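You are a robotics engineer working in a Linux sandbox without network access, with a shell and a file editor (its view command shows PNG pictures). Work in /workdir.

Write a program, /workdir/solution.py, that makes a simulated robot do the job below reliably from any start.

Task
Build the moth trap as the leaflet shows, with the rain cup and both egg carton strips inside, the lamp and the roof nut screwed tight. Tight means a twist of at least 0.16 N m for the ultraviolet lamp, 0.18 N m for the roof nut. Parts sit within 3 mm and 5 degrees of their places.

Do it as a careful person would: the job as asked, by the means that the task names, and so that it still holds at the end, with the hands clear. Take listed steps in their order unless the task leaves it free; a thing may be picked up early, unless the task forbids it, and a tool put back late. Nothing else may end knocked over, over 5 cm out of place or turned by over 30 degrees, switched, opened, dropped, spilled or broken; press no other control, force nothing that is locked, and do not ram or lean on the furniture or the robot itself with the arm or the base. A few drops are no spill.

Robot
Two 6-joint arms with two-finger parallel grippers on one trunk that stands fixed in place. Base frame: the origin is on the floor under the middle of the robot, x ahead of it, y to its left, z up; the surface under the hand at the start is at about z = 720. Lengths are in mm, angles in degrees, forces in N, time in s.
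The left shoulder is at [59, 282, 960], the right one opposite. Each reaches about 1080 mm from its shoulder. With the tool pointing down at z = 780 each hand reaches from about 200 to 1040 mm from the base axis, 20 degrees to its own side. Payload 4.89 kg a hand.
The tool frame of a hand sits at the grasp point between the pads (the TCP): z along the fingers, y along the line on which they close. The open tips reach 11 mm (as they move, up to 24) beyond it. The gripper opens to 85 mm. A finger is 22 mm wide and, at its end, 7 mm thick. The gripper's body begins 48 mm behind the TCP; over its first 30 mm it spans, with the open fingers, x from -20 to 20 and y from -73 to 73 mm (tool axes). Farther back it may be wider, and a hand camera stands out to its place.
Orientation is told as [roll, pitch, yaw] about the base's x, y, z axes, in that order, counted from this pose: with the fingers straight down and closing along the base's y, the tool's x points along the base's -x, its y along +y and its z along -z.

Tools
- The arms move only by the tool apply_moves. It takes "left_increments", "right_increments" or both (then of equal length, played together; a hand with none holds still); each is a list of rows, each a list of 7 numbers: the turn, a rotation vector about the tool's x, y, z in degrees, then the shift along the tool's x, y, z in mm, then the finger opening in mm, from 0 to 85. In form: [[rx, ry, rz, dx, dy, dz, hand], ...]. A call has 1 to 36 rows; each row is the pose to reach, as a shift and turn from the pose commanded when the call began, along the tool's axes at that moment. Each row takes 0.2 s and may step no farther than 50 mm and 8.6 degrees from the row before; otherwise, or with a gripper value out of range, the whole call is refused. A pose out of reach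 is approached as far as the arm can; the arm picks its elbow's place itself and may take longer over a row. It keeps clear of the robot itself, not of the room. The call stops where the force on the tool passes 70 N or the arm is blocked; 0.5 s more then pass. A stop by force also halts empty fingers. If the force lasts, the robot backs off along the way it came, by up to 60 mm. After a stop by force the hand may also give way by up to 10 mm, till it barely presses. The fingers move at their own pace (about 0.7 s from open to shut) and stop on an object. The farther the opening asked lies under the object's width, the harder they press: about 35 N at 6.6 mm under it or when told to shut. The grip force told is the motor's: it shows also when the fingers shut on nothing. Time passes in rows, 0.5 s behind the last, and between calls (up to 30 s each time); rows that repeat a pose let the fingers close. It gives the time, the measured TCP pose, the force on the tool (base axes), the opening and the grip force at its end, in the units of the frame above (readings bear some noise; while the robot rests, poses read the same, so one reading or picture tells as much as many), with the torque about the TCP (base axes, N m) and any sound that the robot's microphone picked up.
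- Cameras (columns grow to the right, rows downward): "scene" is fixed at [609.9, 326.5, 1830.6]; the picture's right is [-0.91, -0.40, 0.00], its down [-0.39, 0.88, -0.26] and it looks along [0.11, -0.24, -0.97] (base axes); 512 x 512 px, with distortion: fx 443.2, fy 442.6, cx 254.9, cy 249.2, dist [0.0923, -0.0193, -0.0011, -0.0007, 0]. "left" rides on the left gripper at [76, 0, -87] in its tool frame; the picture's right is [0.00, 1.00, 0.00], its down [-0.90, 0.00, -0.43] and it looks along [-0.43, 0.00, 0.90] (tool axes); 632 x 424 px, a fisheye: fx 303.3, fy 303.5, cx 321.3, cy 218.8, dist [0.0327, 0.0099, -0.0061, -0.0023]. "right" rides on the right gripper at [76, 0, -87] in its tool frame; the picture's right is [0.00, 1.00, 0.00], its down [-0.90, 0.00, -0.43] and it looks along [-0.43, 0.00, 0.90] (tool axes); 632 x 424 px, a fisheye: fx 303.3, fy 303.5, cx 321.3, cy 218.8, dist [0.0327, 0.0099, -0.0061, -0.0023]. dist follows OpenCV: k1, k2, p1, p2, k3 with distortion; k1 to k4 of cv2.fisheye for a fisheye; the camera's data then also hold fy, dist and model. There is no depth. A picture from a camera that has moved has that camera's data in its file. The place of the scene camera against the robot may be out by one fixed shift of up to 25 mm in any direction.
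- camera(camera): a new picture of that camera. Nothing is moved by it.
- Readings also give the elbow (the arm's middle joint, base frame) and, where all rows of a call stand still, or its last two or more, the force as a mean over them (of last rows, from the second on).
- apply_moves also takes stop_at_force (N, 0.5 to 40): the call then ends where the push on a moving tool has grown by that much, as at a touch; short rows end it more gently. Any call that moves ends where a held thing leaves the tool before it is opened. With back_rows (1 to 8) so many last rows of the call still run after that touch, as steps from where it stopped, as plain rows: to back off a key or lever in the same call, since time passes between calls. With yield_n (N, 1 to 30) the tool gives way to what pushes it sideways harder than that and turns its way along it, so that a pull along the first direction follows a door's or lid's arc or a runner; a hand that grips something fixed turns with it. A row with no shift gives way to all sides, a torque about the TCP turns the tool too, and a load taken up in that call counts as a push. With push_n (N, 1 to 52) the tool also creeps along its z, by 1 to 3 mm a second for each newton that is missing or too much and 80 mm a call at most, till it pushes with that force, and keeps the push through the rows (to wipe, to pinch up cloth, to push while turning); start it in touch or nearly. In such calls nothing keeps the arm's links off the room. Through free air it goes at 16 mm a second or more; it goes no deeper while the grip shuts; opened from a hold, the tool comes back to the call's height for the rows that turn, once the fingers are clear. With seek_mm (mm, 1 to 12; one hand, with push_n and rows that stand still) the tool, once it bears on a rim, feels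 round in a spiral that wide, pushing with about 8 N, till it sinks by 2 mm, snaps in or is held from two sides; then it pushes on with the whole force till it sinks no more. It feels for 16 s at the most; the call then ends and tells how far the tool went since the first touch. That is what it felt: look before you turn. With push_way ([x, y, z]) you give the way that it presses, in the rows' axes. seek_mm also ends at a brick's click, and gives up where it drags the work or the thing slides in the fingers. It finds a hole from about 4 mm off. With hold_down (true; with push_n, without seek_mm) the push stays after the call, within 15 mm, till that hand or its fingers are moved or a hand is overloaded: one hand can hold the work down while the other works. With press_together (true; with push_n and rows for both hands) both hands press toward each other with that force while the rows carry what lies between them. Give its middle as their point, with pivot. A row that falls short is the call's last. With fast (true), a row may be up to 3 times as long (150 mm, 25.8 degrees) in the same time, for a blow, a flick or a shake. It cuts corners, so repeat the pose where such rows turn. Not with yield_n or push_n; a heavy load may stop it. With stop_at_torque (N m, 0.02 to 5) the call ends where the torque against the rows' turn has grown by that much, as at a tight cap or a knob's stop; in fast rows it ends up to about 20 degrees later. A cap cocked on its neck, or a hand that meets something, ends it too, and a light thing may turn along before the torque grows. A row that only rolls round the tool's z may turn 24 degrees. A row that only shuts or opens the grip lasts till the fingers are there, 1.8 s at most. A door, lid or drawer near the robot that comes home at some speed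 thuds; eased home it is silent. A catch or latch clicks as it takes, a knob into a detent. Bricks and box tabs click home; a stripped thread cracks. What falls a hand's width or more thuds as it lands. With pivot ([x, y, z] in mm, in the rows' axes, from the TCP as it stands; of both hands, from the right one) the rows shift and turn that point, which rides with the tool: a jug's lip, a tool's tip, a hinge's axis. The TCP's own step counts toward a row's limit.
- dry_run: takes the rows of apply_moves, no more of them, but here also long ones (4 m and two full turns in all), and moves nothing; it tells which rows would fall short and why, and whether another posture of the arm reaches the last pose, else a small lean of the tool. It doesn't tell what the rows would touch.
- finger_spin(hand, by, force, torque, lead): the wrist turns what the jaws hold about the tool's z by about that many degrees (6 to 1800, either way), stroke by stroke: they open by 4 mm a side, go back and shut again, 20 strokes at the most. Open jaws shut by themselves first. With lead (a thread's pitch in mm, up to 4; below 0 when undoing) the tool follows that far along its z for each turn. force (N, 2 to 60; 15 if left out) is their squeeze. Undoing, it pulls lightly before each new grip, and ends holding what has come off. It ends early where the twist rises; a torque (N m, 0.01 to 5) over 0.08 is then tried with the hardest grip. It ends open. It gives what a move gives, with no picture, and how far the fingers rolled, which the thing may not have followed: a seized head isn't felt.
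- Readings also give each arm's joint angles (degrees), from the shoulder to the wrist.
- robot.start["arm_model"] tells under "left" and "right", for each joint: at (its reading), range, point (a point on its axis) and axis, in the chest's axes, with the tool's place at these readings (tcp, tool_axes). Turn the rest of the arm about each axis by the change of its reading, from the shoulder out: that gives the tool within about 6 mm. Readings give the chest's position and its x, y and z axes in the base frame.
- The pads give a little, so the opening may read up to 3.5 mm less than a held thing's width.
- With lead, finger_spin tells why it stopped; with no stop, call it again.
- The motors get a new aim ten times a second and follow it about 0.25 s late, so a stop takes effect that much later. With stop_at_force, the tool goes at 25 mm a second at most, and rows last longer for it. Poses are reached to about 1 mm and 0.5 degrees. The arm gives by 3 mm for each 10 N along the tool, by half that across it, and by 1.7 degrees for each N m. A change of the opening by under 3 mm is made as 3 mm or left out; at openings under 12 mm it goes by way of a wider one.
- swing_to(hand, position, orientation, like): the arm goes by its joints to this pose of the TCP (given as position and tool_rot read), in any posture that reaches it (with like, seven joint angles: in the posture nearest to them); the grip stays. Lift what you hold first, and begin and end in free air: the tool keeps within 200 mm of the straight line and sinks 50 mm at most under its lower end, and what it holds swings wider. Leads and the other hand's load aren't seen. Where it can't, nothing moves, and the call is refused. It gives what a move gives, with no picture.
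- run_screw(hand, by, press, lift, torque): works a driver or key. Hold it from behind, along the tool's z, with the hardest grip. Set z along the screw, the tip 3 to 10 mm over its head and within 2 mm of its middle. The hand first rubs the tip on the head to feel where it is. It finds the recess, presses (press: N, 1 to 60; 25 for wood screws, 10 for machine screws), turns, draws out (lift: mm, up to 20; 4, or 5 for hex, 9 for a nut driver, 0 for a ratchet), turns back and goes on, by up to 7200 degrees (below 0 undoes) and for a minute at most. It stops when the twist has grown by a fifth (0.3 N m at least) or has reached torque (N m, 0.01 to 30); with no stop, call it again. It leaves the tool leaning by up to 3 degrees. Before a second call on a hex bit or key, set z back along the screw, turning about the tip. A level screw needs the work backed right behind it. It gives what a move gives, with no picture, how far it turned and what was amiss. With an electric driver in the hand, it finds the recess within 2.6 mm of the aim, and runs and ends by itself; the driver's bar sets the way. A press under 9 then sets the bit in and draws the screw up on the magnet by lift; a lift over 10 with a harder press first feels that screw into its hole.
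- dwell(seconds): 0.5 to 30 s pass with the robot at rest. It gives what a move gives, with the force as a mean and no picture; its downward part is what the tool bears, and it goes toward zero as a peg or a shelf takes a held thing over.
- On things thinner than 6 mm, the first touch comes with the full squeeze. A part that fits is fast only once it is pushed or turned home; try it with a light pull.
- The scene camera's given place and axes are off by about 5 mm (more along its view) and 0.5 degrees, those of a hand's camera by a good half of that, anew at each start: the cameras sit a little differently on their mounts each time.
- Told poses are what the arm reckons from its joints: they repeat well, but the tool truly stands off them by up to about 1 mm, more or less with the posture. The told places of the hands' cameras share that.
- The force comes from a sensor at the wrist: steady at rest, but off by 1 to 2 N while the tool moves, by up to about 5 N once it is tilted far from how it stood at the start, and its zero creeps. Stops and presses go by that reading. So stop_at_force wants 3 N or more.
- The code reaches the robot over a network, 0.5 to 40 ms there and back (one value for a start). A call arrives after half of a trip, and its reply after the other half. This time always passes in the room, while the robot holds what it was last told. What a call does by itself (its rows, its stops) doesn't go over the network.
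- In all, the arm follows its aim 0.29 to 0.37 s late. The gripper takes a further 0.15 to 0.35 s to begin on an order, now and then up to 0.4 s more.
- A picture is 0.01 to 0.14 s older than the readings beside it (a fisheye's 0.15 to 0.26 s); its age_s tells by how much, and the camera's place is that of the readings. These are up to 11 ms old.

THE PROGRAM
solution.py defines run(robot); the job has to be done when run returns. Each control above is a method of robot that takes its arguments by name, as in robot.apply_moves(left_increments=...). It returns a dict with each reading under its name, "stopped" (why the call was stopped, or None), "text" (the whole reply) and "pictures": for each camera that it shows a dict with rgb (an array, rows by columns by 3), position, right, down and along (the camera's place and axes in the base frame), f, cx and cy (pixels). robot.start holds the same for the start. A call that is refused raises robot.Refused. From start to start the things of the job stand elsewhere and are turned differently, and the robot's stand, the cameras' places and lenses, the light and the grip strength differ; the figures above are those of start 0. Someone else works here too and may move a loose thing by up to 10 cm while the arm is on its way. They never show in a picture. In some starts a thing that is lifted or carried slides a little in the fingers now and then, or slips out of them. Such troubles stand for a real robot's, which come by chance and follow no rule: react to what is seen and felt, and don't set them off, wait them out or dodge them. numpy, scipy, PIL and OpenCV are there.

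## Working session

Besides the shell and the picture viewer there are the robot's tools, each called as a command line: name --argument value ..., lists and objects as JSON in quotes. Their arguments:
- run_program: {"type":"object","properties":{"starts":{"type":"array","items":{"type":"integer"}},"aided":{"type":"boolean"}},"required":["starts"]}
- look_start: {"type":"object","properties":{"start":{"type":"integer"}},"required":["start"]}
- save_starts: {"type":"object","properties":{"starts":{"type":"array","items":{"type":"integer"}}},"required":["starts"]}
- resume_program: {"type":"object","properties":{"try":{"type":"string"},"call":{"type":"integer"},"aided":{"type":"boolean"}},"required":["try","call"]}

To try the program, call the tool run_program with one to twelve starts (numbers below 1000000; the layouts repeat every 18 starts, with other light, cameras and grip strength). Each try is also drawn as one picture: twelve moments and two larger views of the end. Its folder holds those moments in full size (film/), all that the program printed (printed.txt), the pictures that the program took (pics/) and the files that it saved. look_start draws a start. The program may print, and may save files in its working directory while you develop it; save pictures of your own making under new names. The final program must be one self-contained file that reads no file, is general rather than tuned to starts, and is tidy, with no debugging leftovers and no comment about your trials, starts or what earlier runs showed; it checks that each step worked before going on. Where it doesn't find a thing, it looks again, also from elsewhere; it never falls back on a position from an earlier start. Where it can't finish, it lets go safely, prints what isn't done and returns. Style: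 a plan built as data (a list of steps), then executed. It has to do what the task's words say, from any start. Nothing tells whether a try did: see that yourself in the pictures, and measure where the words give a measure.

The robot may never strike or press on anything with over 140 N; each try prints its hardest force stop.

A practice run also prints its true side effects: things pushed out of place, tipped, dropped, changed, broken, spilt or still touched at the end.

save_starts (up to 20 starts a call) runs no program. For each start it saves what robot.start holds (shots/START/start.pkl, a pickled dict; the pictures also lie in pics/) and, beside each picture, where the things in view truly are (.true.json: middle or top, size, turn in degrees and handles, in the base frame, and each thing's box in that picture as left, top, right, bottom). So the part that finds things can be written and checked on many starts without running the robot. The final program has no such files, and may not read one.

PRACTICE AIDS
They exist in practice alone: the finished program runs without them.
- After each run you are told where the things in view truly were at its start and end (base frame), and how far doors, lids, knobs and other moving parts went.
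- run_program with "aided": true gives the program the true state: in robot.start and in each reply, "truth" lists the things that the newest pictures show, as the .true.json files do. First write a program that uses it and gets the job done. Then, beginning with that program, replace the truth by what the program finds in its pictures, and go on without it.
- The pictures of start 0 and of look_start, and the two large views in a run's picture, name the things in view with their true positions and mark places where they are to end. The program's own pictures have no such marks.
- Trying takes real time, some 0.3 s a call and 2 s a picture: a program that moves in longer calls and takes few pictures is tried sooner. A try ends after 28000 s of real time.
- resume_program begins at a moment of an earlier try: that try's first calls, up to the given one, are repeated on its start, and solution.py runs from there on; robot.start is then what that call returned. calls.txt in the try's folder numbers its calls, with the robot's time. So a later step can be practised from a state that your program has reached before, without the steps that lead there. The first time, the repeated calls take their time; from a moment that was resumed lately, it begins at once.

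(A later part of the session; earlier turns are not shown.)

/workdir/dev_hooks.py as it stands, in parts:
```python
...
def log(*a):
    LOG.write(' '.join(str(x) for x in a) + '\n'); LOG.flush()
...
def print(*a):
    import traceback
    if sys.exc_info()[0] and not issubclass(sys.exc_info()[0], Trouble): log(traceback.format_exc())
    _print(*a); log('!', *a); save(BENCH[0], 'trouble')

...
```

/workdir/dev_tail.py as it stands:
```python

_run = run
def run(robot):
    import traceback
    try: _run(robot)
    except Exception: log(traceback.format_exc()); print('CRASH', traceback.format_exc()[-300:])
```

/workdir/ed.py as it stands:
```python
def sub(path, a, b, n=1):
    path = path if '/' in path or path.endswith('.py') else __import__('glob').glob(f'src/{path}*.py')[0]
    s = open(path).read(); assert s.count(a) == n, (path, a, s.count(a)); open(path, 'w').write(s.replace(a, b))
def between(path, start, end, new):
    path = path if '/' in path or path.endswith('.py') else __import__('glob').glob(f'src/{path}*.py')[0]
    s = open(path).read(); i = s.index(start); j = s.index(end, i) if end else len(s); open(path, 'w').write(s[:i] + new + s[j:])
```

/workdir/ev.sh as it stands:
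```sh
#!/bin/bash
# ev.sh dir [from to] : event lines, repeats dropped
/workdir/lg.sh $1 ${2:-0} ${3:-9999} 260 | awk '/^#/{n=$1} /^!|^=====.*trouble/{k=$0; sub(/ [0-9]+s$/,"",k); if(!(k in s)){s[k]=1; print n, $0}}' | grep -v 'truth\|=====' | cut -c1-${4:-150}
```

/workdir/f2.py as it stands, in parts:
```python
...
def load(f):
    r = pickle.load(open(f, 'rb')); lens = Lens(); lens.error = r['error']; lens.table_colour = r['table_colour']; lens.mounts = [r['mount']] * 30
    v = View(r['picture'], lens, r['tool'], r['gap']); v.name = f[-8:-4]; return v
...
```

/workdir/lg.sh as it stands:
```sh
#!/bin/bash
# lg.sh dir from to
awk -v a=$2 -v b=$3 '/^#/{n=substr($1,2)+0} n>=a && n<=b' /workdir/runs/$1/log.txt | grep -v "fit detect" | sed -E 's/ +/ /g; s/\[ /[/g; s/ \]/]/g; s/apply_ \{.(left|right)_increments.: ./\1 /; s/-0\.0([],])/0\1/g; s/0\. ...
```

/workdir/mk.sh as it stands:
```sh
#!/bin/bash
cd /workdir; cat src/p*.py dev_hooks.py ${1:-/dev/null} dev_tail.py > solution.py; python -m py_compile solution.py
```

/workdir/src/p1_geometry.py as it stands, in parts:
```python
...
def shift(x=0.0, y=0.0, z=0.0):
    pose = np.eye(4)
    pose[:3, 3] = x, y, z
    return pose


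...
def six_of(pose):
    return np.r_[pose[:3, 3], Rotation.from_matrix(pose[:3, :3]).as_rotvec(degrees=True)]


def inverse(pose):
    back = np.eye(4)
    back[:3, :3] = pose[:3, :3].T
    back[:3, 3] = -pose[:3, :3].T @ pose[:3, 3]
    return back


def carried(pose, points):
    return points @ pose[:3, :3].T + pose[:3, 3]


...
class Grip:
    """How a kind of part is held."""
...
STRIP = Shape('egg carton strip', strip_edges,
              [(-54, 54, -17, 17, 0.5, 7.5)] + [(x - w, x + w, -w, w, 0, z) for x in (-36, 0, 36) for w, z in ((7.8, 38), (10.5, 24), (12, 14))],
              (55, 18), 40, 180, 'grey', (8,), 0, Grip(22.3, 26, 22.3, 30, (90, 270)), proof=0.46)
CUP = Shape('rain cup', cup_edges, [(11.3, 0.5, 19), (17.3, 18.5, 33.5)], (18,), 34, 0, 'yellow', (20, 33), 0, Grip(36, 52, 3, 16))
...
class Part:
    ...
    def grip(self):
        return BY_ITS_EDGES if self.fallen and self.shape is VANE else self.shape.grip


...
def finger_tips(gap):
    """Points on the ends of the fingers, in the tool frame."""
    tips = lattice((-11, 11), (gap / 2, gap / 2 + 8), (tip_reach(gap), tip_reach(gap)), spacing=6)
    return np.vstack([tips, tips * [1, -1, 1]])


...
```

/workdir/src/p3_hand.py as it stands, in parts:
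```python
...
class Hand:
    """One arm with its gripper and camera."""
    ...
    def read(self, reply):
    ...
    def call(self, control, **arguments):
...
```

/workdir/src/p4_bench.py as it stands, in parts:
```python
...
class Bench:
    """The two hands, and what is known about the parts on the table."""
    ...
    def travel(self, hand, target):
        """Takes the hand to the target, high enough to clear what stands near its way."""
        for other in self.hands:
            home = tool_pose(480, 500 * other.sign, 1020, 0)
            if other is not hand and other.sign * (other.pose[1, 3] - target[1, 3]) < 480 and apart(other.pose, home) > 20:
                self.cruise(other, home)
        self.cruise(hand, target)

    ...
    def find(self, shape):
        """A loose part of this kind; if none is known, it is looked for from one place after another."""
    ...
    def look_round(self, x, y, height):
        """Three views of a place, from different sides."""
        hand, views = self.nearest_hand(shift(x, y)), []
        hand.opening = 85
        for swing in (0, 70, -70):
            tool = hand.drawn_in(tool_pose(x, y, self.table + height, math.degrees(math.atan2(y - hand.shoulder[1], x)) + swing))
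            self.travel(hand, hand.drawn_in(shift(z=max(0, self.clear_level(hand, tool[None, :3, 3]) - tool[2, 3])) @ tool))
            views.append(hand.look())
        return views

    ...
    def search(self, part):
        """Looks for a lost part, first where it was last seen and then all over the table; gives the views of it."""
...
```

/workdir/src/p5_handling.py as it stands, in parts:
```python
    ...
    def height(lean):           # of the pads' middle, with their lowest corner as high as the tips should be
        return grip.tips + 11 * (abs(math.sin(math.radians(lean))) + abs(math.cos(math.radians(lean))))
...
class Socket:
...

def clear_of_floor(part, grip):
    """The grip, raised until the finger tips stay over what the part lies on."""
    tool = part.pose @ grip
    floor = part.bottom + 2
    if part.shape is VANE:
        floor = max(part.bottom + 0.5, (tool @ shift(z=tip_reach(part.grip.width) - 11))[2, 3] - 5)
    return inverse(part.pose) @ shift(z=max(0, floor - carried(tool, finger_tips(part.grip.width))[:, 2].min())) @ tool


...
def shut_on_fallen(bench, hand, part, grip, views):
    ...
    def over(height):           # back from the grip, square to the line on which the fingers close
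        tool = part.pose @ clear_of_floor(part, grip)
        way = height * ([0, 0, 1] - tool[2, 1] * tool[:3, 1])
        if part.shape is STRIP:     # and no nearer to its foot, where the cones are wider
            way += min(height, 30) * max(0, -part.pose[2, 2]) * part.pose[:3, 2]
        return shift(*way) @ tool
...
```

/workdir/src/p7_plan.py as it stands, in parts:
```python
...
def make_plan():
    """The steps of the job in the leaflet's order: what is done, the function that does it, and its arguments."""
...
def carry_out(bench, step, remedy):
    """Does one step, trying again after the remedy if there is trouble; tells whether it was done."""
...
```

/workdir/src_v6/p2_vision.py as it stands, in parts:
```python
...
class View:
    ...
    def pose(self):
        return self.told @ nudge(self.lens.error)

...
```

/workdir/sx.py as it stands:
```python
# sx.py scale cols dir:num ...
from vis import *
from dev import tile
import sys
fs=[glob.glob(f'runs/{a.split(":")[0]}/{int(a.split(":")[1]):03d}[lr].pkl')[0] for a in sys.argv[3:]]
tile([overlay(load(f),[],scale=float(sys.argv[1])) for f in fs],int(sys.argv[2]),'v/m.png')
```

```bash
cd /workdir && python - <<'E'
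from ed import *
sub('p1', 'Grip(22.3, 26, 22.3, 30, (90, 270))', 'Grip(22.3, 29, 22.3, 30, (90, 270))')
sub('p5', '''def clear_of_floor(part, grip):''', '''def upwards(part, height):
    """A step that gains this height.  At a strip it first leads no nearer to the foot, where the cones are wider."""
    axis = part.pose[:3, 2] * (part.shape is STRIP and part.pose[2, 2] < 0)
    level = axis * [1, 1, 0]
    return [0, 0, height] - min(height, 30) * axis[2] * level / max(level @ level, 0.1)


def clear_of_floor(part, grip):''')
sub('p5', '''    return inverse(part.pose) @ shift(z=max(0, floor - carried(tool, finger_tips(part.grip.width))[:, 2].min())) @ tool
''', '''    lack = max(0, floor - carried(tool, finger_tips(part.grip.width))[:, 2].min())
    return inverse(part.pose) @ shift(*upwards(part, lack)) @ tool
''')
between('p5', '''        tool = part.pose @ clear_of_floor(part, grip)
        way = height''', '''    hand.opening = 85
    bench.travel(hand, over(70))''', '''        tool, way = part.pose @ clear_of_floor(part, grip), upwards(part, height)
        return shift(*(way - (way @ tool[:3, 1]) * tool[:3, 1])) @ tool
''')
E
./ev.sh 032_start57; grep -n "not between" -B9 runs/032_start57/log.txt | cut -c1-200 | sed -E 's/ +/ /g' | tail -10
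cat > body_strip.py <<'E'

RNG, DUE, DONE = [], [None], set()
def rng(b):
    if not RNG: RNG.append(np.random.default_rng(int(abs(b.hands[0].lens.error).sum() * 1e5)))
    return RNG[0]
_ldo = Bench.look_down_on
def ldo(self, hand, part, tool, aside=0.0):
    if hand.load and hand.load.shape is STRIP and len(DONE) < 3 and rng(self).random() < 0.8:
        DUE[0] = 1; DONE.add(CALLS[0])
    return _ldo(self, hand, part, tool, aside)
Bench.look_down_on = ldo
_play = Hand.play
def play(self, poses, **options):
    if DUE[0] is None or not self.load or options or len(poses) < 5: return _play(self, poses, **options)
    DUE[0] = None; k = int(len(poses) * RNG[0].uniform(0.3, 1.05))
    poses = (poses + [poses[-1]] * 5)[:min(36, k + 4)]
    rows = [[*map(float, s[3:]), *map(float, s[:3]), float(self.opening)] for s in (six_of(inverse(self.pose) @ p) for p in poses)]
    for r in rows[k:]: r[6] = min(85., self.gap + 9)
    log('! DROP', self.load.shape.name, (poses[min(k + 2, len(poses) - 1)] @ self.grasp)[:3, 3].round())
    return self.call('apply_moves', **{self.side + '_increments': rows})
Hand.play = play

def run(robot):
    b = Bench(robot)
    for step in make_plan()[:6]:
        if not carry_out(b, step, recover):
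            print('FAILED', step[0]); break
    carry_out(b, ('clear', withdraw), unload)
E
./mk.sh body_strip.py
```

```text
#125 ! MISLEAD high tub 63
#128 ! lay egg carton strip 2 in its fence: the tub is not where it was
#141 ! locate tub True [820.5 -54.3 756.7] tilt 0 5s
#141 ! MISLEAD high egg carton strip 59
#152 ! lay egg carton strip 2 in its fence: the egg carton strip is not between the fingers
#161 ! locate egg carton strip True [717. -242.7 739.7] tilt 0 6s
189-#146 look 146r
190-#147 t276 apply_ {'right_increments': '3r [0.1, -0.1, -0.1, 76.6, -0.5, 0.1, 50.0]'} -> p[ 745.2 -306.7 883.2] rot[ 0.1 0. -67.7] F[ 0.3 -0.9 -0.6] T[0.14 0.07 0. ] gap49.9 gf0.0 
191-#148 t278 apply_ {'right_increments': '3r [0.1, 0.0, -0.1, -0.8, -0.3, 77.6, 50.0]'} -> p[ 745.2 -307.9 805.7] rot[ -0.3 0.2 -67.7] F[ 0.6 -0.1 -0.2] T[0.03 0.11 0.01] gap49.9 gf0.2 
192-#149 look 149r
193- fit refine1 strip s0.42/58 at [ 744.2 -305.5 719.8] yaw 19.7 d[-0.3 2.3 0.2 -0. 0. -2.6]
194- fit refine2 strip s0.59/164 at [ 745.4 -307.4 720.1] yaw 22.3 d[ 0. 0. 0.4 0. -0. -0. ]
195-#150 t280 apply_ {'right_increments': '2r [-0.3, -0.2, -0.0, 0.4, 0.3, -0.2, 26.0]'} -> p[ 745.1 -307.9 805.9] rot[ 0.2 0. -67.7] F[ 0.6 -0.2 -0.2] T[0.04 0.12 0.02] gap26.0 gf0.1 
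196-#151 t283 apply_ {'right_increments': '12r [0.2, 0.0, -0.0, 0.3, 0.3, 32.0, 26.0]', 'stop_at_force': 6} -> p[ 745.4 -306.9 774.2] rot[ 0.2 0. -67.7] F[ 0.1 -0.7 -0.8] T[0.11 0.05 0.02] gap26.
197-#152 t284 apply_ {'right_increments': '2r [0.0, 0.0, 0.0, 0.0, 0.0, 0.0, 0.0]'} -> p[ 745.4 -306.8 774.2] rot[ 0. -0.4 -67.7] F[ 0.2 -0.6 -0.2] T[0.1 0.05 0.01] gap0.0 gf29.6 
198:! lay egg carton strip 2 in its fence: the egg carton strip is not between the fingers
```

run_program --starts '[56,59,63,50,51,52]' --aided true

```text
start 56: the program ran to its end; ended at 363 s after 119 calls; force stops 0; side effects: none; picture: runs/034_start56/film.png
truly, at the start (base frame, mm): moth trap tub middle [838.0, 19.0, 757.0], turned 126.0 degrees; egg carton strip middle [639.0, -27.0, 740.0], turned 11.0 degrees; egg carton strip middle [643.0, -173.0, 740.0], turned 168.0 degrees; rain cup middle [631.0, -355.0, 737.0], turned -146.0 degrees; funnel lid middle [864.0, 323.0, 748.0], turned 31.0 degrees; vane middle [654.0, 368.0, 774.0], turned -80.0 degrees; vane middle [661.0, 327.0, 774.0], turned -80.0 degrees; vane middle [668.0, 285.0, 774.0], turned -80.0 degrees; vane middle [676.0, 244.0, 774.0], turned -80.0 degrees; rain roof middle [816.0, -221.0, 730.0], turned 179.0 degrees; ultraviolet lamp middle [684.0, 193.0, 793.0], turned -80.0 degrees; roof nut middle [929.0, -291.0, 728.0], turned 171.0 degrees; vane rack middle [669.0, 279.0, 732.0], turned -80.0 degrees
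truly, at the end (base frame, mm): moth trap tub middle [805.0, -26.0, 757.0], turned 97.0 degrees; egg carton strip middle [639.0, -27.0, 740.0], turned 11.0 degrees; egg carton strip middle [844.0, -22.0, 747.0], turned 96.0 degrees; rain cup middle [805.0, -26.0, 741.0], turned -110.0 degrees; funnel lid middle [864.0, 323.0, 748.0], turned 31.0 degrees; vane middle [654.0, 368.0, 774.0], turned -80.0 degrees; vane middle [661.0, 327.0, 774.0], turned -80.0 degrees; vane middle [668.0, 285.0, 774.0], turned -80.0 degrees; vane middle [676.0, 244.0, 774.0], turned -80.0 degrees; rain roof middle [816.0, -221.0, 730.0], turned 179.0 degrees; ultraviolet lamp middle [684.0, 193.0, 793.0], turned -80.0 degrees; roof nut middle [929.0, -291.0, 728.0], turned 171.0 degrees; vane rack middle [669.0, 279.0, 732.0], turned -80.0 degrees
lay egg carton strip 1 in its fence: the egg carton strip slipped out of the fingers
lay egg carton strip 1 in its fence: the egg carton strip cannot be gripped where it lies
lay egg carton strip 1 in its fence: the egg carton strip cannot be gripped where it lies
lay egg carton strip 1 in its fence: the egg carton strip cannot be gripped where it lies
lay egg carton strip 1 in its fence: the egg carton strip cannot be gripped where it lies
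lay egg carton strip 1 in its fence: the egg carton strip cannot be gripped where it lies
lay egg carton strip 1 in its fence: the egg carton strip cannot be gripped where it lies
FAILED lay egg carton strip 1 in its fence

start 59: the program ran to its end; ended at 656 s after 258 calls; force stops 0; side effects: none; picture: runs/034_start59/film.png
truly, at the start (base frame, mm): moth trap tub middle [876.0, 148.0, 757.0], turned -127.0 degrees; egg carton strip middle [972.0, -155.0, 740.0], turned 49.0 degrees; egg carton strip middle [711.0, -335.0, 740.0], turned 51.0 degrees; rain cup middle [614.0, -25.0, 737.0], turned 68.0 degrees; funnel lid middle [851.0, 514.0, 748.0], turned -56.0 degrees; vane middle [650.0, 558.0, 774.0], turned -94.0 degrees; vane middle [647.0, 516.0, 774.0], turned -94.0 degrees; vane middle [643.0, 475.0, 774.0], turned -94.0 degrees; vane middle [640.0, 433.0, 774.0], turned -94.0 degrees; rain roof middle [810.0, -80.0, 730.0], turned -90.0 degrees; ultraviolet lamp middle [636.0, 381.0, 793.0], turned -94.0 degrees; roof nut middle [946.0, -58.0, 728.0], turned 112.0 degrees; vane rack middle [643.0, 469.0, 732.0], turned -94.0 degrees
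truly, at the end (base frame, mm): moth trap tub middle [692.0, 181.0, 757.0], turned -146.0 degrees; egg carton strip middle [723.0, 142.0, 742.0], turned -147.0 degrees; egg carton strip middle [711.0, -335.0, 740.0], turned 51.0 degrees; rain cup middle [693.0, 181.0, 741.0], turned 74.0 degrees; funnel lid middle [851.0, 514.0, 748.0], turned -56.0 degrees; vane middle [650.0, 558.0, 774.0], turned -94.0 degrees; vane middle [647.0, 516.0, 774.0], turned -94.0 degrees; vane middle [643.0, 475.0, 774.0], turned -94.0 degrees; vane middle [640.0, 433.0, 774.0], turned -94.0 degrees; rain roof middle [810.0, -80.0, 730.0], turned -90.0 degrees; ultraviolet lamp middle [636.0, 381.0, 793.0], turned -94.0 degrees; roof nut middle [946.0, -58.0, 728.0], turned 112.0 degrees; vane rack middle [643.0, 469.0, 732.0], turned -94.0 degrees
lay egg carton strip 1 in its fence: the egg carton strip slipped out of the fingers
lay egg carton strip 1 in its fence: the egg carton strip slipped out of the fingers
lay egg carton strip 1 in its fence: the egg carton strip is not where it was
lay egg carton strip 1 in its fence: the egg carton strip cannot be reached
lay egg carton strip 1 in its fence: the egg carton strip cannot be reached
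lay egg carton strip 1 in its fence: the egg carton strip cannot be reached
lay egg carton strip 1 in its fence: the egg carton strip cannot be reached
FAILED lay egg carton strip 1 in its fence

start 63: the program ran to its end; ended at 1265 s after 477 calls; force stops 2, the hardest at 82 N; side effects: none; picture: runs/034_start63/film.png
truly, at the start (base frame, mm): moth trap tub middle [831.0, 65.0, 757.0], turned 136.0 degrees; egg carton strip middle [639.0, -136.0, 740.0], turned -153.0 degrees; egg carton strip middle [656.0, -331.0, 740.0], turned 99.0 degrees; rain cup middle [803.0, -356.0, 737.0], turned 40.0 degrees; funnel lid middle [887.0, 375.0, 748.0], turned 158.0 degrees; vane middle [675.0, 467.0, 774.0], turned -82.0 degrees; vane middle [681.0, 426.0, 774.0], turned -82.0 degrees; vane middle [686.0, 384.0, 774.0], turned -82.0 degrees; vane middle [692.0, 343.0, 774.0], turned -82.0 degrees; rain roof middle [851.0, -210.0, 730.0], turned -158.0 degrees; ultraviolet lamp middle [699.0, 291.0, 793.0], turned -82.0 degrees; roof nut middle [613.0, 40.0, 728.0], turned -71.0 degrees; vane rack middle [687.0, 378.0, 732.0], turned -82.0 degrees
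truly, at the end (base frame, mm): moth trap tub middle [761.0, 5.0, 757.0], turned 117.0 degrees; egg carton strip middle [821.0, -1.0, 743.0], turned -78.0 degrees; egg carton strip middle [714.0, -17.0, 744.0], turned 117.0 degrees; rain cup middle [761.0, 5.0, 741.0], turned 64.0 degrees; funnel lid middle [887.0, 375.0, 748.0], turned 158.0 degrees; vane middle [675.0, 467.0, 774.0], turned -82.0 degrees; vane middle [681.0, 426.0, 774.0], turned -82.0 degrees; vane middle [686.0, 384.0, 774.0], turned -82.0 degrees; vane middle [692.0, 343.0, 774.0], turned -82.0 degrees; rain roof middle [851.0, -210.0, 730.0], turned -158.0 degrees; ultraviolet lamp middle [699.0, 291.0, 793.0], turned -82.0 degrees; roof nut middle [613.0, 40.0, 728.0], turned -71.0 degrees; vane rack middle [687.0, 378.0, 732.0], turned -82.0 degrees
lay egg carton strip 2 in its fence: the egg carton strip slipped out of the fingers
lay egg carton strip 2 in its fence: the egg carton strip slipped out of the fingers
lay egg carton strip 2 in its fence: the egg carton strip does not stay upright
lay egg carton strip 2 in its fence: the left arm was stopped: stopped in row 3 (left hand): the force on the tool passed its limit at 82 N (the readings are from after the stop); the commanded pose is now the measured one
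lay egg carton strip 2 in its fence: the right arm was stopped: stopped in row 3 (right hand): the force on the tool passed its limit at 70 N (the readings are from after the stop); the commanded pose is now the measured one
lay egg carton strip 2 in its fence: the right arm was stopped: stopped in row 3 (right hand): the held thing left the tool; the commanded pose is now the measured one
lay egg carton strip 2 in its fence: the left arm fell short of its aim
FAILED lay egg carton strip 2 in its fence
clear: the left arm was stopped: stopped in row 5 (left hand): the held thing left the tool; the commanded pose is now the measured one

start 50: the program ran to its end; ended at 649 s after 324 calls; force stops 0; side effects: none; picture: runs/034_start50/film.png
truly, at the start (base frame, mm): moth trap tub middle [841.0, 78.0, 757.0], turned 154.0 degrees; egg carton strip middle [663.0, 123.0, 740.0], turned -99.0 degrees; egg carton strip middle [764.0, -351.0, 740.0], turned 145.0 degrees; rain cup middle [681.0, -121.0, 737.0], turned 144.0 degrees; funnel lid middle [995.0, 425.0, 748.0], turned -113.0 degrees; vane middle [768.0, 516.0, 774.0], turned -107.0 degrees; vane middle [756.0, 476.0, 774.0], turned -107.0 degrees; vane middle [743.0, 436.0, 774.0], turned -107.0 degrees; vane middle [730.0, 396.0, 774.0], turned -107.0 degrees; rain roof middle [876.0, -156.0, 730.0], turned -104.0 degrees; ultraviolet lamp middle [715.0, 346.0, 793.0], turned -107.0 degrees; roof nut middle [899.0, -292.0, 728.0], turned 163.0 degrees; vane rack middle [741.0, 430.0, 732.0], turned -107.0 degrees
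truly, at the end (base frame, mm): moth trap tub middle [761.0, 53.0, 757.0], turned 140.0 degrees; egg carton strip middle [730.0, 15.0, 744.0], turned -40.0 degrees; egg carton strip middle [795.0, 92.0, 744.0], turned 140.0 degrees; rain cup middle [761.0, 53.0, 741.0], turned 164.0 degrees; funnel lid middle [995.0, 425.0, 748.0], turned -113.0 degrees; vane middle [768.0, 516.0, 774.0], turned -107.0 degrees; vane middle [756.0, 476.0, 774.0], turned -107.0 degrees; vane middle [743.0, 436.0, 774.0], turned -107.0 degrees; vane middle [730.0, 396.0, 774.0], turned -107.0 degrees; rain roof middle [876.0, -156.0, 730.0], turned -104.0 degrees; ultraviolet lamp middle [715.0, 346.0, 793.0], turned -107.0 degrees; roof nut middle [899.0, -292.0, 728.0], turned 163.0 degrees; vane rack middle [741.0, 430.0, 732.0], turned -107.0 degrees
lay egg carton strip 1 in its fence: the egg carton strip slipped out of the fingers
lay egg carton strip 2 in its fence: the egg carton strip slipped out of the fingers
lay egg carton strip 2 in its fence: the egg carton strip slipped out of the fingers

start 51: the program ran to its end; ended at 569 s after 236 calls; force stops 0; side effects: none; picture: runs/034_start51/film.png
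truly, at the start (base frame, mm): moth trap tub middle [835.0, 176.0, 757.0], turned 96.0 degrees; egg carton strip middle [782.0, -79.0, 740.0], turned 62.0 degrees; egg carton strip middle [790.0, -253.0, 740.0], turned 93.0 degrees; rain cup middle [697.0, -140.0, 737.0], turned 91.0 degrees; funnel lid middle [838.0, 399.0, 748.0], turned -178.0 degrees; vane middle [674.0, 553.0, 774.0], turned -87.0 degrees; vane middle [676.0, 511.0, 774.0], turned -87.0 degrees; vane middle [679.0, 469.0, 774.0], turned -87.0 degrees; vane middle [681.0, 427.0, 774.0], turned -87.0 degrees; rain roof middle [932.0, -83.0, 730.0], turned 174.0 degrees; ultraviolet lamp middle [684.0, 375.0, 793.0], turned -87.0 degrees; roof nut middle [983.0, -296.0, 728.0], turned 13.0 degrees; vane rack middle [679.0, 463.0, 732.0], turned -87.0 degrees
truly, at the end (base frame, mm): moth trap tub middle [746.0, 65.0, 757.0], turned 81.0 degrees; egg carton strip middle [690.0, -264.0, 740.0], turned 62.0 degrees; egg carton strip middle [796.0, 60.0, 742.0], turned 79.0 degrees; rain cup middle [746.0, 66.0, 741.0], turned 116.0 degrees; funnel lid middle [838.0, 399.0, 748.0], turned -178.0 degrees; vane middle [674.0, 553.0, 774.0], turned -87.0 degrees; vane middle [676.0, 511.0, 774.0], turned -87.0 degrees; vane middle [679.0, 469.0, 774.0], turned -87.0 degrees; vane middle [681.0, 427.0, 774.0], turned -87.0 degrees; rain roof middle [932.0, -83.0, 730.0], turned 174.0 degrees; ultraviolet lamp middle [684.0, 375.0, 793.0], turned -87.0 degrees; roof nut middle [983.0, -296.0, 728.0], turned 13.0 degrees; vane rack middle [679.0, 463.0, 732.0], turned -87.0 degrees
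lay egg carton strip 1 in its fence: the egg carton strip slipped out of the fingers
lay egg carton strip 1 in its fence: the egg carton strip slipped out of the fingers
lay egg carton strip 1 in its fence: the egg carton strip cannot be reached
lay egg carton strip 1 in its fence: the egg carton strip cannot be reached
lay egg carton strip 1 in its fence: the egg carton strip cannot be reached
lay egg carton strip 1 in its fence: the egg carton strip cannot be reached
lay egg carton strip 1 in its fence: the egg carton strip cannot be reached
FAILED lay egg carton strip 1 in its fence

start 52: the program ran to its end; ended at 2054 s after 683 calls; force stops 0; side effects: none; picture: runs/034_start52/film.png
truly, at the start (base frame, mm): moth trap tub middle [909.0, 115.0, 757.0], turned -31.0 degrees; egg carton strip middle [655.0, 46.0, 740.0], turned -161.0 degrees; egg carton strip middle [686.0, -259.0, 740.0], turned 88.0 degrees; rain cup middle [706.0, -360.0, 737.0], turned -4.0 degrees; funnel lid middle [899.0, 423.0, 748.0], turned -14.0 degrees; vane middle [663.0, 356.0, 774.0], turned -89.0 degrees; vane middle [664.0, 314.0, 774.0], turned -89.0 degrees; vane middle [665.0, 272.0, 774.0], turned -89.0 degrees; vane middle [666.0, 230.0, 774.0], turned -89.0 degrees; rain roof middle [862.0, -125.0, 730.0], turned -87.0 degrees; ultraviolet lamp middle [667.0, 178.0, 793.0], turned -89.0 degrees; roof nut middle [868.0, -283.0, 728.0], turned -158.0 degrees; vane rack middle [665.0, 266.0, 732.0], turned -89.0 degrees
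truly, at the end (base frame, mm): moth trap tub middle [757.0, 71.0, 757.0], turned -67.0 degrees; egg carton strip middle [655.0, -142.0, 740.0], turned -161.0 degrees; egg carton strip middle [732.0, -84.0, 773.0], turned 113.0 degrees; rain cup middle [757.0, 70.0, 741.0], turned 20.0 degrees; funnel lid middle [899.0, 423.0, 748.0], turned -14.0 degrees; vane middle [663.0, 356.0, 774.0], turned -89.0 degrees; vane middle [664.0, 314.0, 774.0], turned -89.0 degrees; vane middle [665.0, 272.0, 774.0], turned -89.0 degrees; vane middle [666.0, 230.0, 774.0], turned -89.0 degrees; rain roof middle [862.0, -125.0, 730.0], turned -87.0 degrees; ultraviolet lamp middle [667.0, 178.0, 793.0], turned -89.0 degrees; roof nut middle [868.0, -283.0, 728.0], turned -158.0 degrees; vane rack middle [665.0, 266.0, 732.0], turned -89.0 degrees
lay egg carton strip 1 in its fence: the egg carton strip slipped out of the fingers
lay egg carton strip 1 in its fence: the egg carton strip does not stay upright
lay egg carton strip 1 in its fence: the egg carton strip does not stay upright
lay egg carton strip 1 in its fence: the egg carton strip does not stay upright
lay egg carton strip 1 in its fence: the egg carton strip does not stay upright
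lay egg carton strip 1 in its fence: the egg carton strip does not stay upright
lay egg carton strip 1 in its fence: the egg carton strip does not stay upright
FAILED lay egg carton strip 1 in its fence
```

```bash
cd /workdir && for s in 56 59 63 50 51 52; do echo "== $s"; grep -A1 '^! locate egg\|^! DROP\|^! drag' runs/034_start$s/log.txt | python3 -c "
import sys,re
out=[];prev=None
for l in sys.stdin:
    l=l.strip()
    if l.startswith('! DROP'): out.append('DROP'+re.sub(r'\s+',' ',l[l.index('['):]))
    elif l.startswith('! drag'): out.append('drag')
    elif l.startswith('! locate'): out.append('fit'+re.search(r'tilt (\d+)',l).group(1)+('' if 'True' in l else 'X'))
    elif l.startswith('! truth'):
        t=eval(l[8:]); out.append('T'+str([(int(a[1][2]),a[3]) for a in t if a[3]>3 or a[1][2]>745]).replace(' ',''))
print(' '.join(out)[:700])"; done; for s in 56 59 63 51 52; do ./ev.sh 034_start$s | grep -m3 'locate egg.*fallen' | cut -c1-80; done
```

```text
== 56
DROP[869. -21. 813.] fit64 T[(747,68)] drag fit61 T[(747,68)] drag fit64 T[(747,68)] drag fit64 T[(747,68)] drag fit64 T[(747,68)] drag fit64 T[(747,68)] drag
== 59
DROP[685. 179. 814.] fit1 T[(751,0)] fit0 T[] DROP[746. 39. 814.] fit106 T[(742,120)] fit79 T[(742,120)] drag fit116 T[(742,117)] drag fit116X T[(742,117)] fit104 T[(742,117)] fit117 T[(742,117)] fit116 T[(742,117)] fit116 T[(742,117)]
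== 63
DROP[785. -15. 814.] fit34 T[(795,35)] fit0 T[] DROP[838. 37. 814.] fit106 T[(745,107)] drag fit105 T[(745,106)] drag fit105 T[(745,106)] drag fit105 T[(745,106)] drag fit106 T[(745,107)] drag fit99 T[(745,101)] drag fit103 T[(744,104)] drag fit107 T[(743,108)] drag fit107 T[(743,108)] fit108 T[(743,109)] fit107 T[(743,109)] drag fit107 T[(743,108)] drag fit109 T[(743,111)] drag fit107 T[(743,109)] drag fit107 T[(743,109)]
== 50
DROP[797. 101. 813.] fit15 T[(748,15)] fit0 T[] DROP[785. -65. 814.] fit2 T[] fit0 T[] DROP[796. 102. 814.] fit0 T[(751,0)] fit0 T[]
== 51
DROP[821. 54. 814.] fit1 T[(814,0)] fit0 T[] DROP[822. 55. 814.] fit116 T[(742,117)] fit116 T[(742,117)] fit116 T[(742,117)] fit116 T[(742,117)] fit116 T[(742,117)]
== 52
DROP[770. -35. 814.] fit56 T[(776,56)] drag fit56 T[(776,56)] drag fit57 T[(775,57)] drag fit57 T[(775,57)] drag fit56 T[(775,56)] drag fit55 T[(775,55)] drag fit54 T[(775,54)] drag fit54 T[(775,54)] drag fit54 T[(775,54)] drag fit54 T[(775,54)] drag fit54 T[(775,54)] drag fit54 T[(775,54)] drag fit54 T[(775,54)] drag fit54 T[(775,54)] drag fit54 T[(775,54)] drag fit53 T[(774,53)] drag fit53 T[(774,53)] drag fit53 T[(774,53)] drag fit52 T[(774,52)] drag fit52 T[(774,52)] drag fit51 T[(774,52)] drag fit51 T[(774,51)] drag fit51 T[(774,51)] drag fit51 T[(774,51)] drag fit51 T[(774,51)] drag fit51 T[(774,51)] drag fit50 T[(774,51)] drag fit50 T[(774,50)] drag fit50 T[(773,50)] drag fit50 T[(773
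#85 ! locate egg carton strip True fallen [842.9 -22.8 747.2] tilt 64 15s
#91 ! locate egg carton strip True fallen [842.8 -22.7 747.5] tilt 61 16s
#97 ! locate egg carton strip True fallen [842.9 -22.8 747.6] tilt 64 31s
#112 ! locate egg carton strip True fallen [696.5 153.1 753.4] tilt 1 20s
#155 ! locate egg carton strip True fallen [737.9 62. 746.7] tilt 106 17s
#165 ! locate egg carton strip True fallen [747.4 45.1 757.9] tilt 79 17s
#119 ! locate egg carton strip True fallen [765.4 -49.1 796.1] tilt 34 21s
#167 ! locate egg carton strip True fallen [848.5 4.6 745.9] tilt 106 20s
#190 ! locate egg carton strip True fallen [850.8 11.9 746.5] tilt 105 15s
#110 ! locate egg carton strip True fallen [815.5 4.3 816.1] tilt 1 14s
#156 ! locate egg carton strip True fallen [795.4 60.2 742.] tilt 116 21s
#173 ! locate egg carton strip True fallen [795.6 60.3 742.4] tilt 116 23s
#110 ! locate egg carton strip True fallen [753.4 -101.2 778.9] tilt 56 14s
#129 ! locate egg carton strip True fallen [752.5 -100.5 776.4] tilt 56 29s
#148 ! locate egg carton strip True fallen [748.6 -102.7 776.4] tilt 57 19s
```

```bash
cd /workdir && python sx.py 0.66 3 034_start56:85 034_start59:155 034_start63:167 034_start51:156 034_start52:110 034_start52:108; ./lg.sh 034_start51 156 166 230 | grep -v '====\|truth' | tail -12
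```

```text
#157 t328 left 3r [0,0,0,-0.1,-0.1,-60.3,85.0]'} -> p[821.5 54.7 1020.] rot[0. -0.1 -93.8] F[-0.1 0.5 -0.8] T[-0.07 -0.02 0.01] gap85.1 gf0.0 
#158 t332 left 14r [-0.1,0.1,-93.8,421.7,-370.3,-0.7,85.0]'} -> p[480.3 501.1 1020.6] rot[-0.2 0.3 -0.2] F[0.2 0.3 -0.7] T[-0.03 0.02 0.01] gap85.1 gf0.0 
#159 t337 right 26r [34.9,1.3,-164.9,-273.0,565.9,0.5,85.0]'} -> p[752.4 66.4 1019.2] rot[-1.7 23.9 168.1] F[0.2 -1.6 0.] T[0.24 -0.01 0.09] gap84.8 gf0.1 
#160 t339 right 6r [0,-0.1,0,-79.3,4.9,178.0,85.0]'} -> p[751.5 66.7 823.5] rot[-1.6 23.7 168.1] F[-0.5 -1. 0.4] T[0.16 -0.06 0.08] gap84.8 gf0.0 
#161 look 161r
 fit shut_o4 strip s0.79/575 at [812.9 56.7 750.4] yaw 81.6 d[-0.2 -0.2 0.2 -0.4 0.2 0.2]
#162 t341 right 3r [-0.1,-0.2,-0.2,-15.1,-0.5,36.1,29.0]'} -> p[752.6 68.1 784.8] rot[-1.4 23.5 168.2] F[0.1 -0.9 0.2] T[0.15 0.03 0.07] gap28.3 gf0.2 
#163 t342 right 9r [0.1,0,-0.1,0.5,0.1,22.5,29.0]','stop_at_force': 5} -> p[753.9 67.9 783.5] rot[-1.4 23.5 168.2] F[-0.1 -1.8 1.4] T[0.2 0. 0.11] gap28.8 gf0.4 stopped in row 4 (right hand): the force on the tool changed by as mu
! lay egg carton strip 1 in its fence: the egg carton strip cannot be reached
#164 t344 right 7r [0,0,0,20.8,-1.2,-47.8,29.0]'} -> p[753.6 67.6 835.4] rot[-1.4 23.5 168.2] F[-0.6 -1.1 -0.1] T[0.18 -0.08 0.06] gap28.3 gf0.0 
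#165 t346 right 6r [0,0,0,73.6,-4.1,-169.2,29.0]'} -> p[753.9 67.9 1019.7] rot[-1.4 23.5 168.2] F[0. -1.3 -0.5] T[0.2 -0.02 0.08] gap28.3 gf0.1 
#166 t352 right 26r [-34.6,-1.5,165.2,-139.3,610.2,-75.8,29.0]'} -> p[482.7 -501.6 1020.3] rot[0. -0.1 0.1] F[0.3 -0.1 -0.3] T[0.01 0.05 0.] gap28.3 gf0.1 
```

View /workdir/v/m.png

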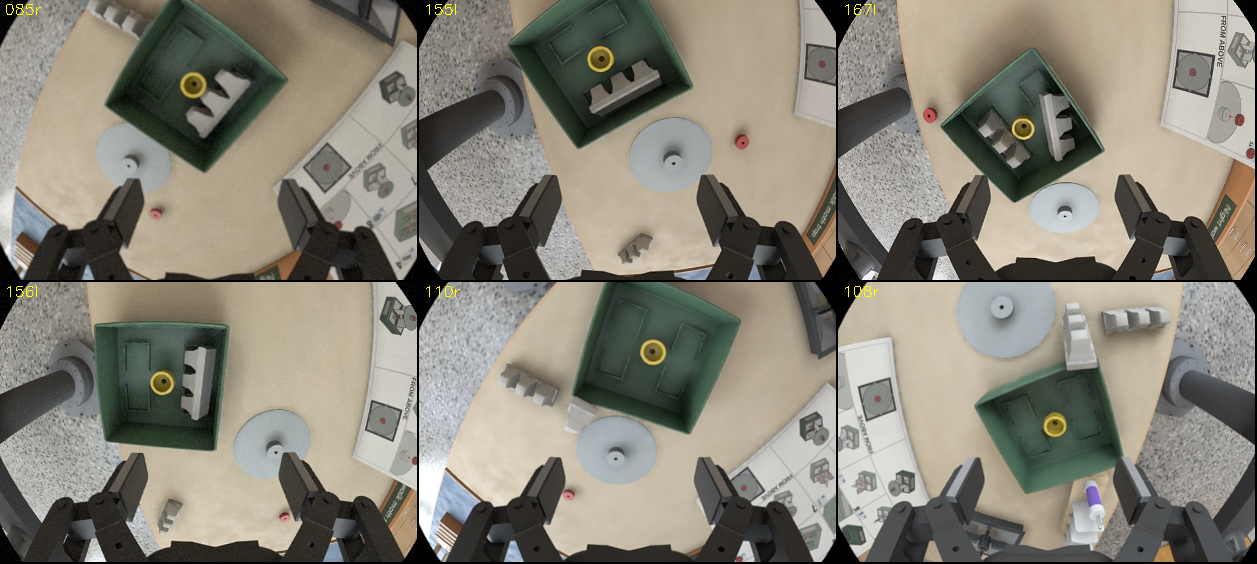

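```bash
cd /workdir && python3 - <<'E'
import glob,re
for f in sorted(glob.glob('runs/*/log.txt')):
    L=open(f).read().split('\n')
    for i,l in enumerate(L):
        if l.startswith('!') and 'slipped' in l and not any('DROP' in x for x in L[max(0,i-4):i]):
            calls=[x for x in L[max(0,i-3):i] if x.startswith('#')]
            p=re.search(r'-> p\[([^\]]*)\]',calls[-1]).group(1).split() if calls and '->' in calls[-1] else ''
            nxt=next((x for x in L[i:i+80] if x.startswith('! locate')),'')
            print(f[5:16],l.split(': the ')[-1][:12],p,re.sub(r'\s+',' ',nxt[nxt.find('True'):])[:50])
E
```

```text
024_start0/ egg carton s ['978.9', '-270.8', '796.9'] 
024_start6/ egg carton s ['838.1', '-314.1', '869.'] 
026_start33 vane slipped ['674.6', '552.1', '926.7'] 
027_start17 ! trouble th ['727.4', '-425.1', '794.5'] 
029_start41 rain cup sli ['613.7', '-24.6', '788.3'] True fallen [610.4 -13.6 736.4] tilt 75 9s
029_start43 egg carton s ['731.9', '130.1', '795.5'] True fallen [763.5 132.5 750.7] tilt 5 13s
030_start45 vane slipped ['804.6', '424.4', '903.'] 
030_start46 egg carton s ['772.7', '-325.7', '867.9'] True [ 770.7 -359. 739.3] tilt 0 9s
030_start46 egg carton s ['770.9', '-359.1', '803.6'] True [ 770.1 -354.4 740.2] tilt 0 8s
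030_start48 ultraviolet  ['669.8', '276.1', '855.2'] True [669.4 275.6 792.6] tilt 0 2s
030_start48 ultraviolet  ['669.3', '275.8', '856.'] True [669.4 275.7 793.1] tilt 0 2s
030_start48 rain roof sl ['739.1', '-139.6', '883.8'] 
031_start52 egg carton s ['654.3', '46.3', '794.4'] True [651.7 54.3 739.6] tilt 0 8s
032_start58 rain cup sli ['790.2', '4.5', '755.2'] s
032_start61 rain cup sli ['732.9', '-356.5', '789.4'] True fallen [ 700.7 -303.9 737.1] tilt 74 9s
```

```bash
cd /workdir && ./ev.sh 034_start63 | tail -22 | cut -c1-130; n=$(./ev.sh 034_start63 | grep -m1 'left arm was stopped' | cut -d' ' -f1 | tr -d '#'); ./lg.sh 034_start63 $((n-7)) $((n+1)) 200 | grep -v '====\|truth'
```

```text
#235 ! locate egg carton strip True fallen [847.9 16.7 744.1] tilt 105 17s
#256 ! locate egg carton strip True fallen [843.6 20.1 746.6] tilt 106 21s
#270 ! lay egg carton strip 2 in its fence: the egg carton strip does not stay upright
#279 ! locate egg carton strip True fallen [844.8 3.4 746.2] tilt 99 15s
#300 ! locate egg carton strip True fallen [844.6 6.4 745.7] tilt 103 15s
#319 ! locate egg carton strip True fallen [842.1 8.8 743.6] tilt 107 15s
#342 ! locate egg carton strip True fallen [828.9 17.8 743.8] tilt 107 15s
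#342 ! choose 58 40 0s ('left','lean',18,34,'to',array([645.,-139.,737.]),90)
#347 ! lay egg carton strip 2 in its fence: the left arm was stopped: stopped in row 3 (left hand): the force on the tool passed i
#357 ! locate egg carton strip True fallen [832.9 -0.5 742.4] tilt 108 15s
#357 ! choose 58 40 0s ('right','lean',17,34,'to',array([668.,-361.,737.]),90)
#364 ! lay egg carton strip 2 in its fence: the right arm was stopped: stopped in row 3 (right hand): the force on the tool passed
#365 ! lay egg carton strip 2 in its fence: the right arm was stopped: stopped in row 3 (right hand): the held thing left the tool
#373 ! locate egg carton strip True fallen [830.1 -12.6 743.3] tilt 107 14s
#394 ! locate egg carton strip True fallen [840.5 1.6 743.7] tilt 107 15s
#417 ! locate egg carton strip True fallen [837.9 1.7 744.4] tilt 109 14s
#440 ! locate egg carton strip True fallen [839.8 2.2 743.3] tilt 107 14s
#463 ! locate egg carton strip True fallen [822.4 13.1 743.] tilt 107 14s
#463 ! choose 58 40 1s ('left','lean',14,30,'to',array([645.,-214.,737.]),90)
#468 ! lay egg carton strip 2 in its fence: the left arm fell short of its aim
#468 ! FAILED lay egg carton strip 2 in its fence
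#469 ! clear: the left arm was stopped: stopped in row 5 (left hand): the held thing left the tool; the commanded pose is now the 
#340 look 340l
#341 t870 left 19r [0.2,-0.1,140.2,0,0.2,-0.3,85.0]'} -> p[778.6 72.3 959.5] rot[-0.1 -0.2 -94.1] F[-0.8 -0.2 0.2] T[0.03 -0.14 0.01] gap85.1 gf0.0 
#342 look 342l
 fit find_s3 strip s0.01/2 at [671.2 -185.2 720.8] yaw 60.2 d[0.2 0. -0. 0. 0. 0.]
! locate egg carton strip True fallen [828.9 17.8 743.8] tilt 107 15s
! choose 58 120 0s None
! choose 58 40 0s ('left','lean',18,34,'to',array([645.,-139.,737.]),90)
#343 t892 left 18r [-14.7,-15.2,-115.3,-31.8,80.2,0,85.0]'} -> p[856. 34.9 959.2] rot[-4.3 -17.1 22.7] F[-1.9 0.4 1.2] T[-0.05 -0.2 -0.04] gap85.1 gf0.0 
#344 t894 left 4r [0.2,0.1,-0.3,39.0,9.4,127.4,85.0]'} -> p[856.5 34.6 825.8] rot[-4.7 -16.8 23.3] F[-1.2 -0.1 0.4] T[0.03 -0.14 0.] gap85.1 gf0.0 
#345 look 345l
 fit shut_o4 strip s0.75/509 at [811.1 11.1 748.7] yaw -52.2 d[-0. -0.8 0.4 -1.1 -0.1 -0.3]
#346 t896 left 4r [0.3,-1.2,0.2,12.8,0.5,38.9,29.0]'} -> p[859.8 24.3 813.9] rot[-8.6 -19.3 24.] F[1. -11.3 44.8] T[-1.11 -0.44 -0.14] gap42.9 gf16.7 
#347 t897 left 3r [-3.3,1.3,0.6,9.5,12.1,25.9,29.0]'} -> p[860.2 25.4 815.5] rot[-9.9 -19.2 24.4] F[-4.9 1.4 9.1] T[-0.02 -0.03 0.01] gap32.0 gf1.4 stops so far: 1,the hardest at 82 N; stopped in row 
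! lay egg carton strip 2 in its fence: the left arm was stopped: stopped in row 3 (left hand): the force on the tool passed its limit at 82 N (the readings are from after the stop); the commanded pose
#348 t899 left 3r [0,0,0,-6.5,-3.2,-18.2,29.0]'} -> p[860.9 25.7 831.1] rot[-8.5 -19.1 24.] F[-1.5 0. 0.3] T[0.04 -0.2 0.] gap29.1 gf0.0 stops so far: 1,the hardest at 82 N
```

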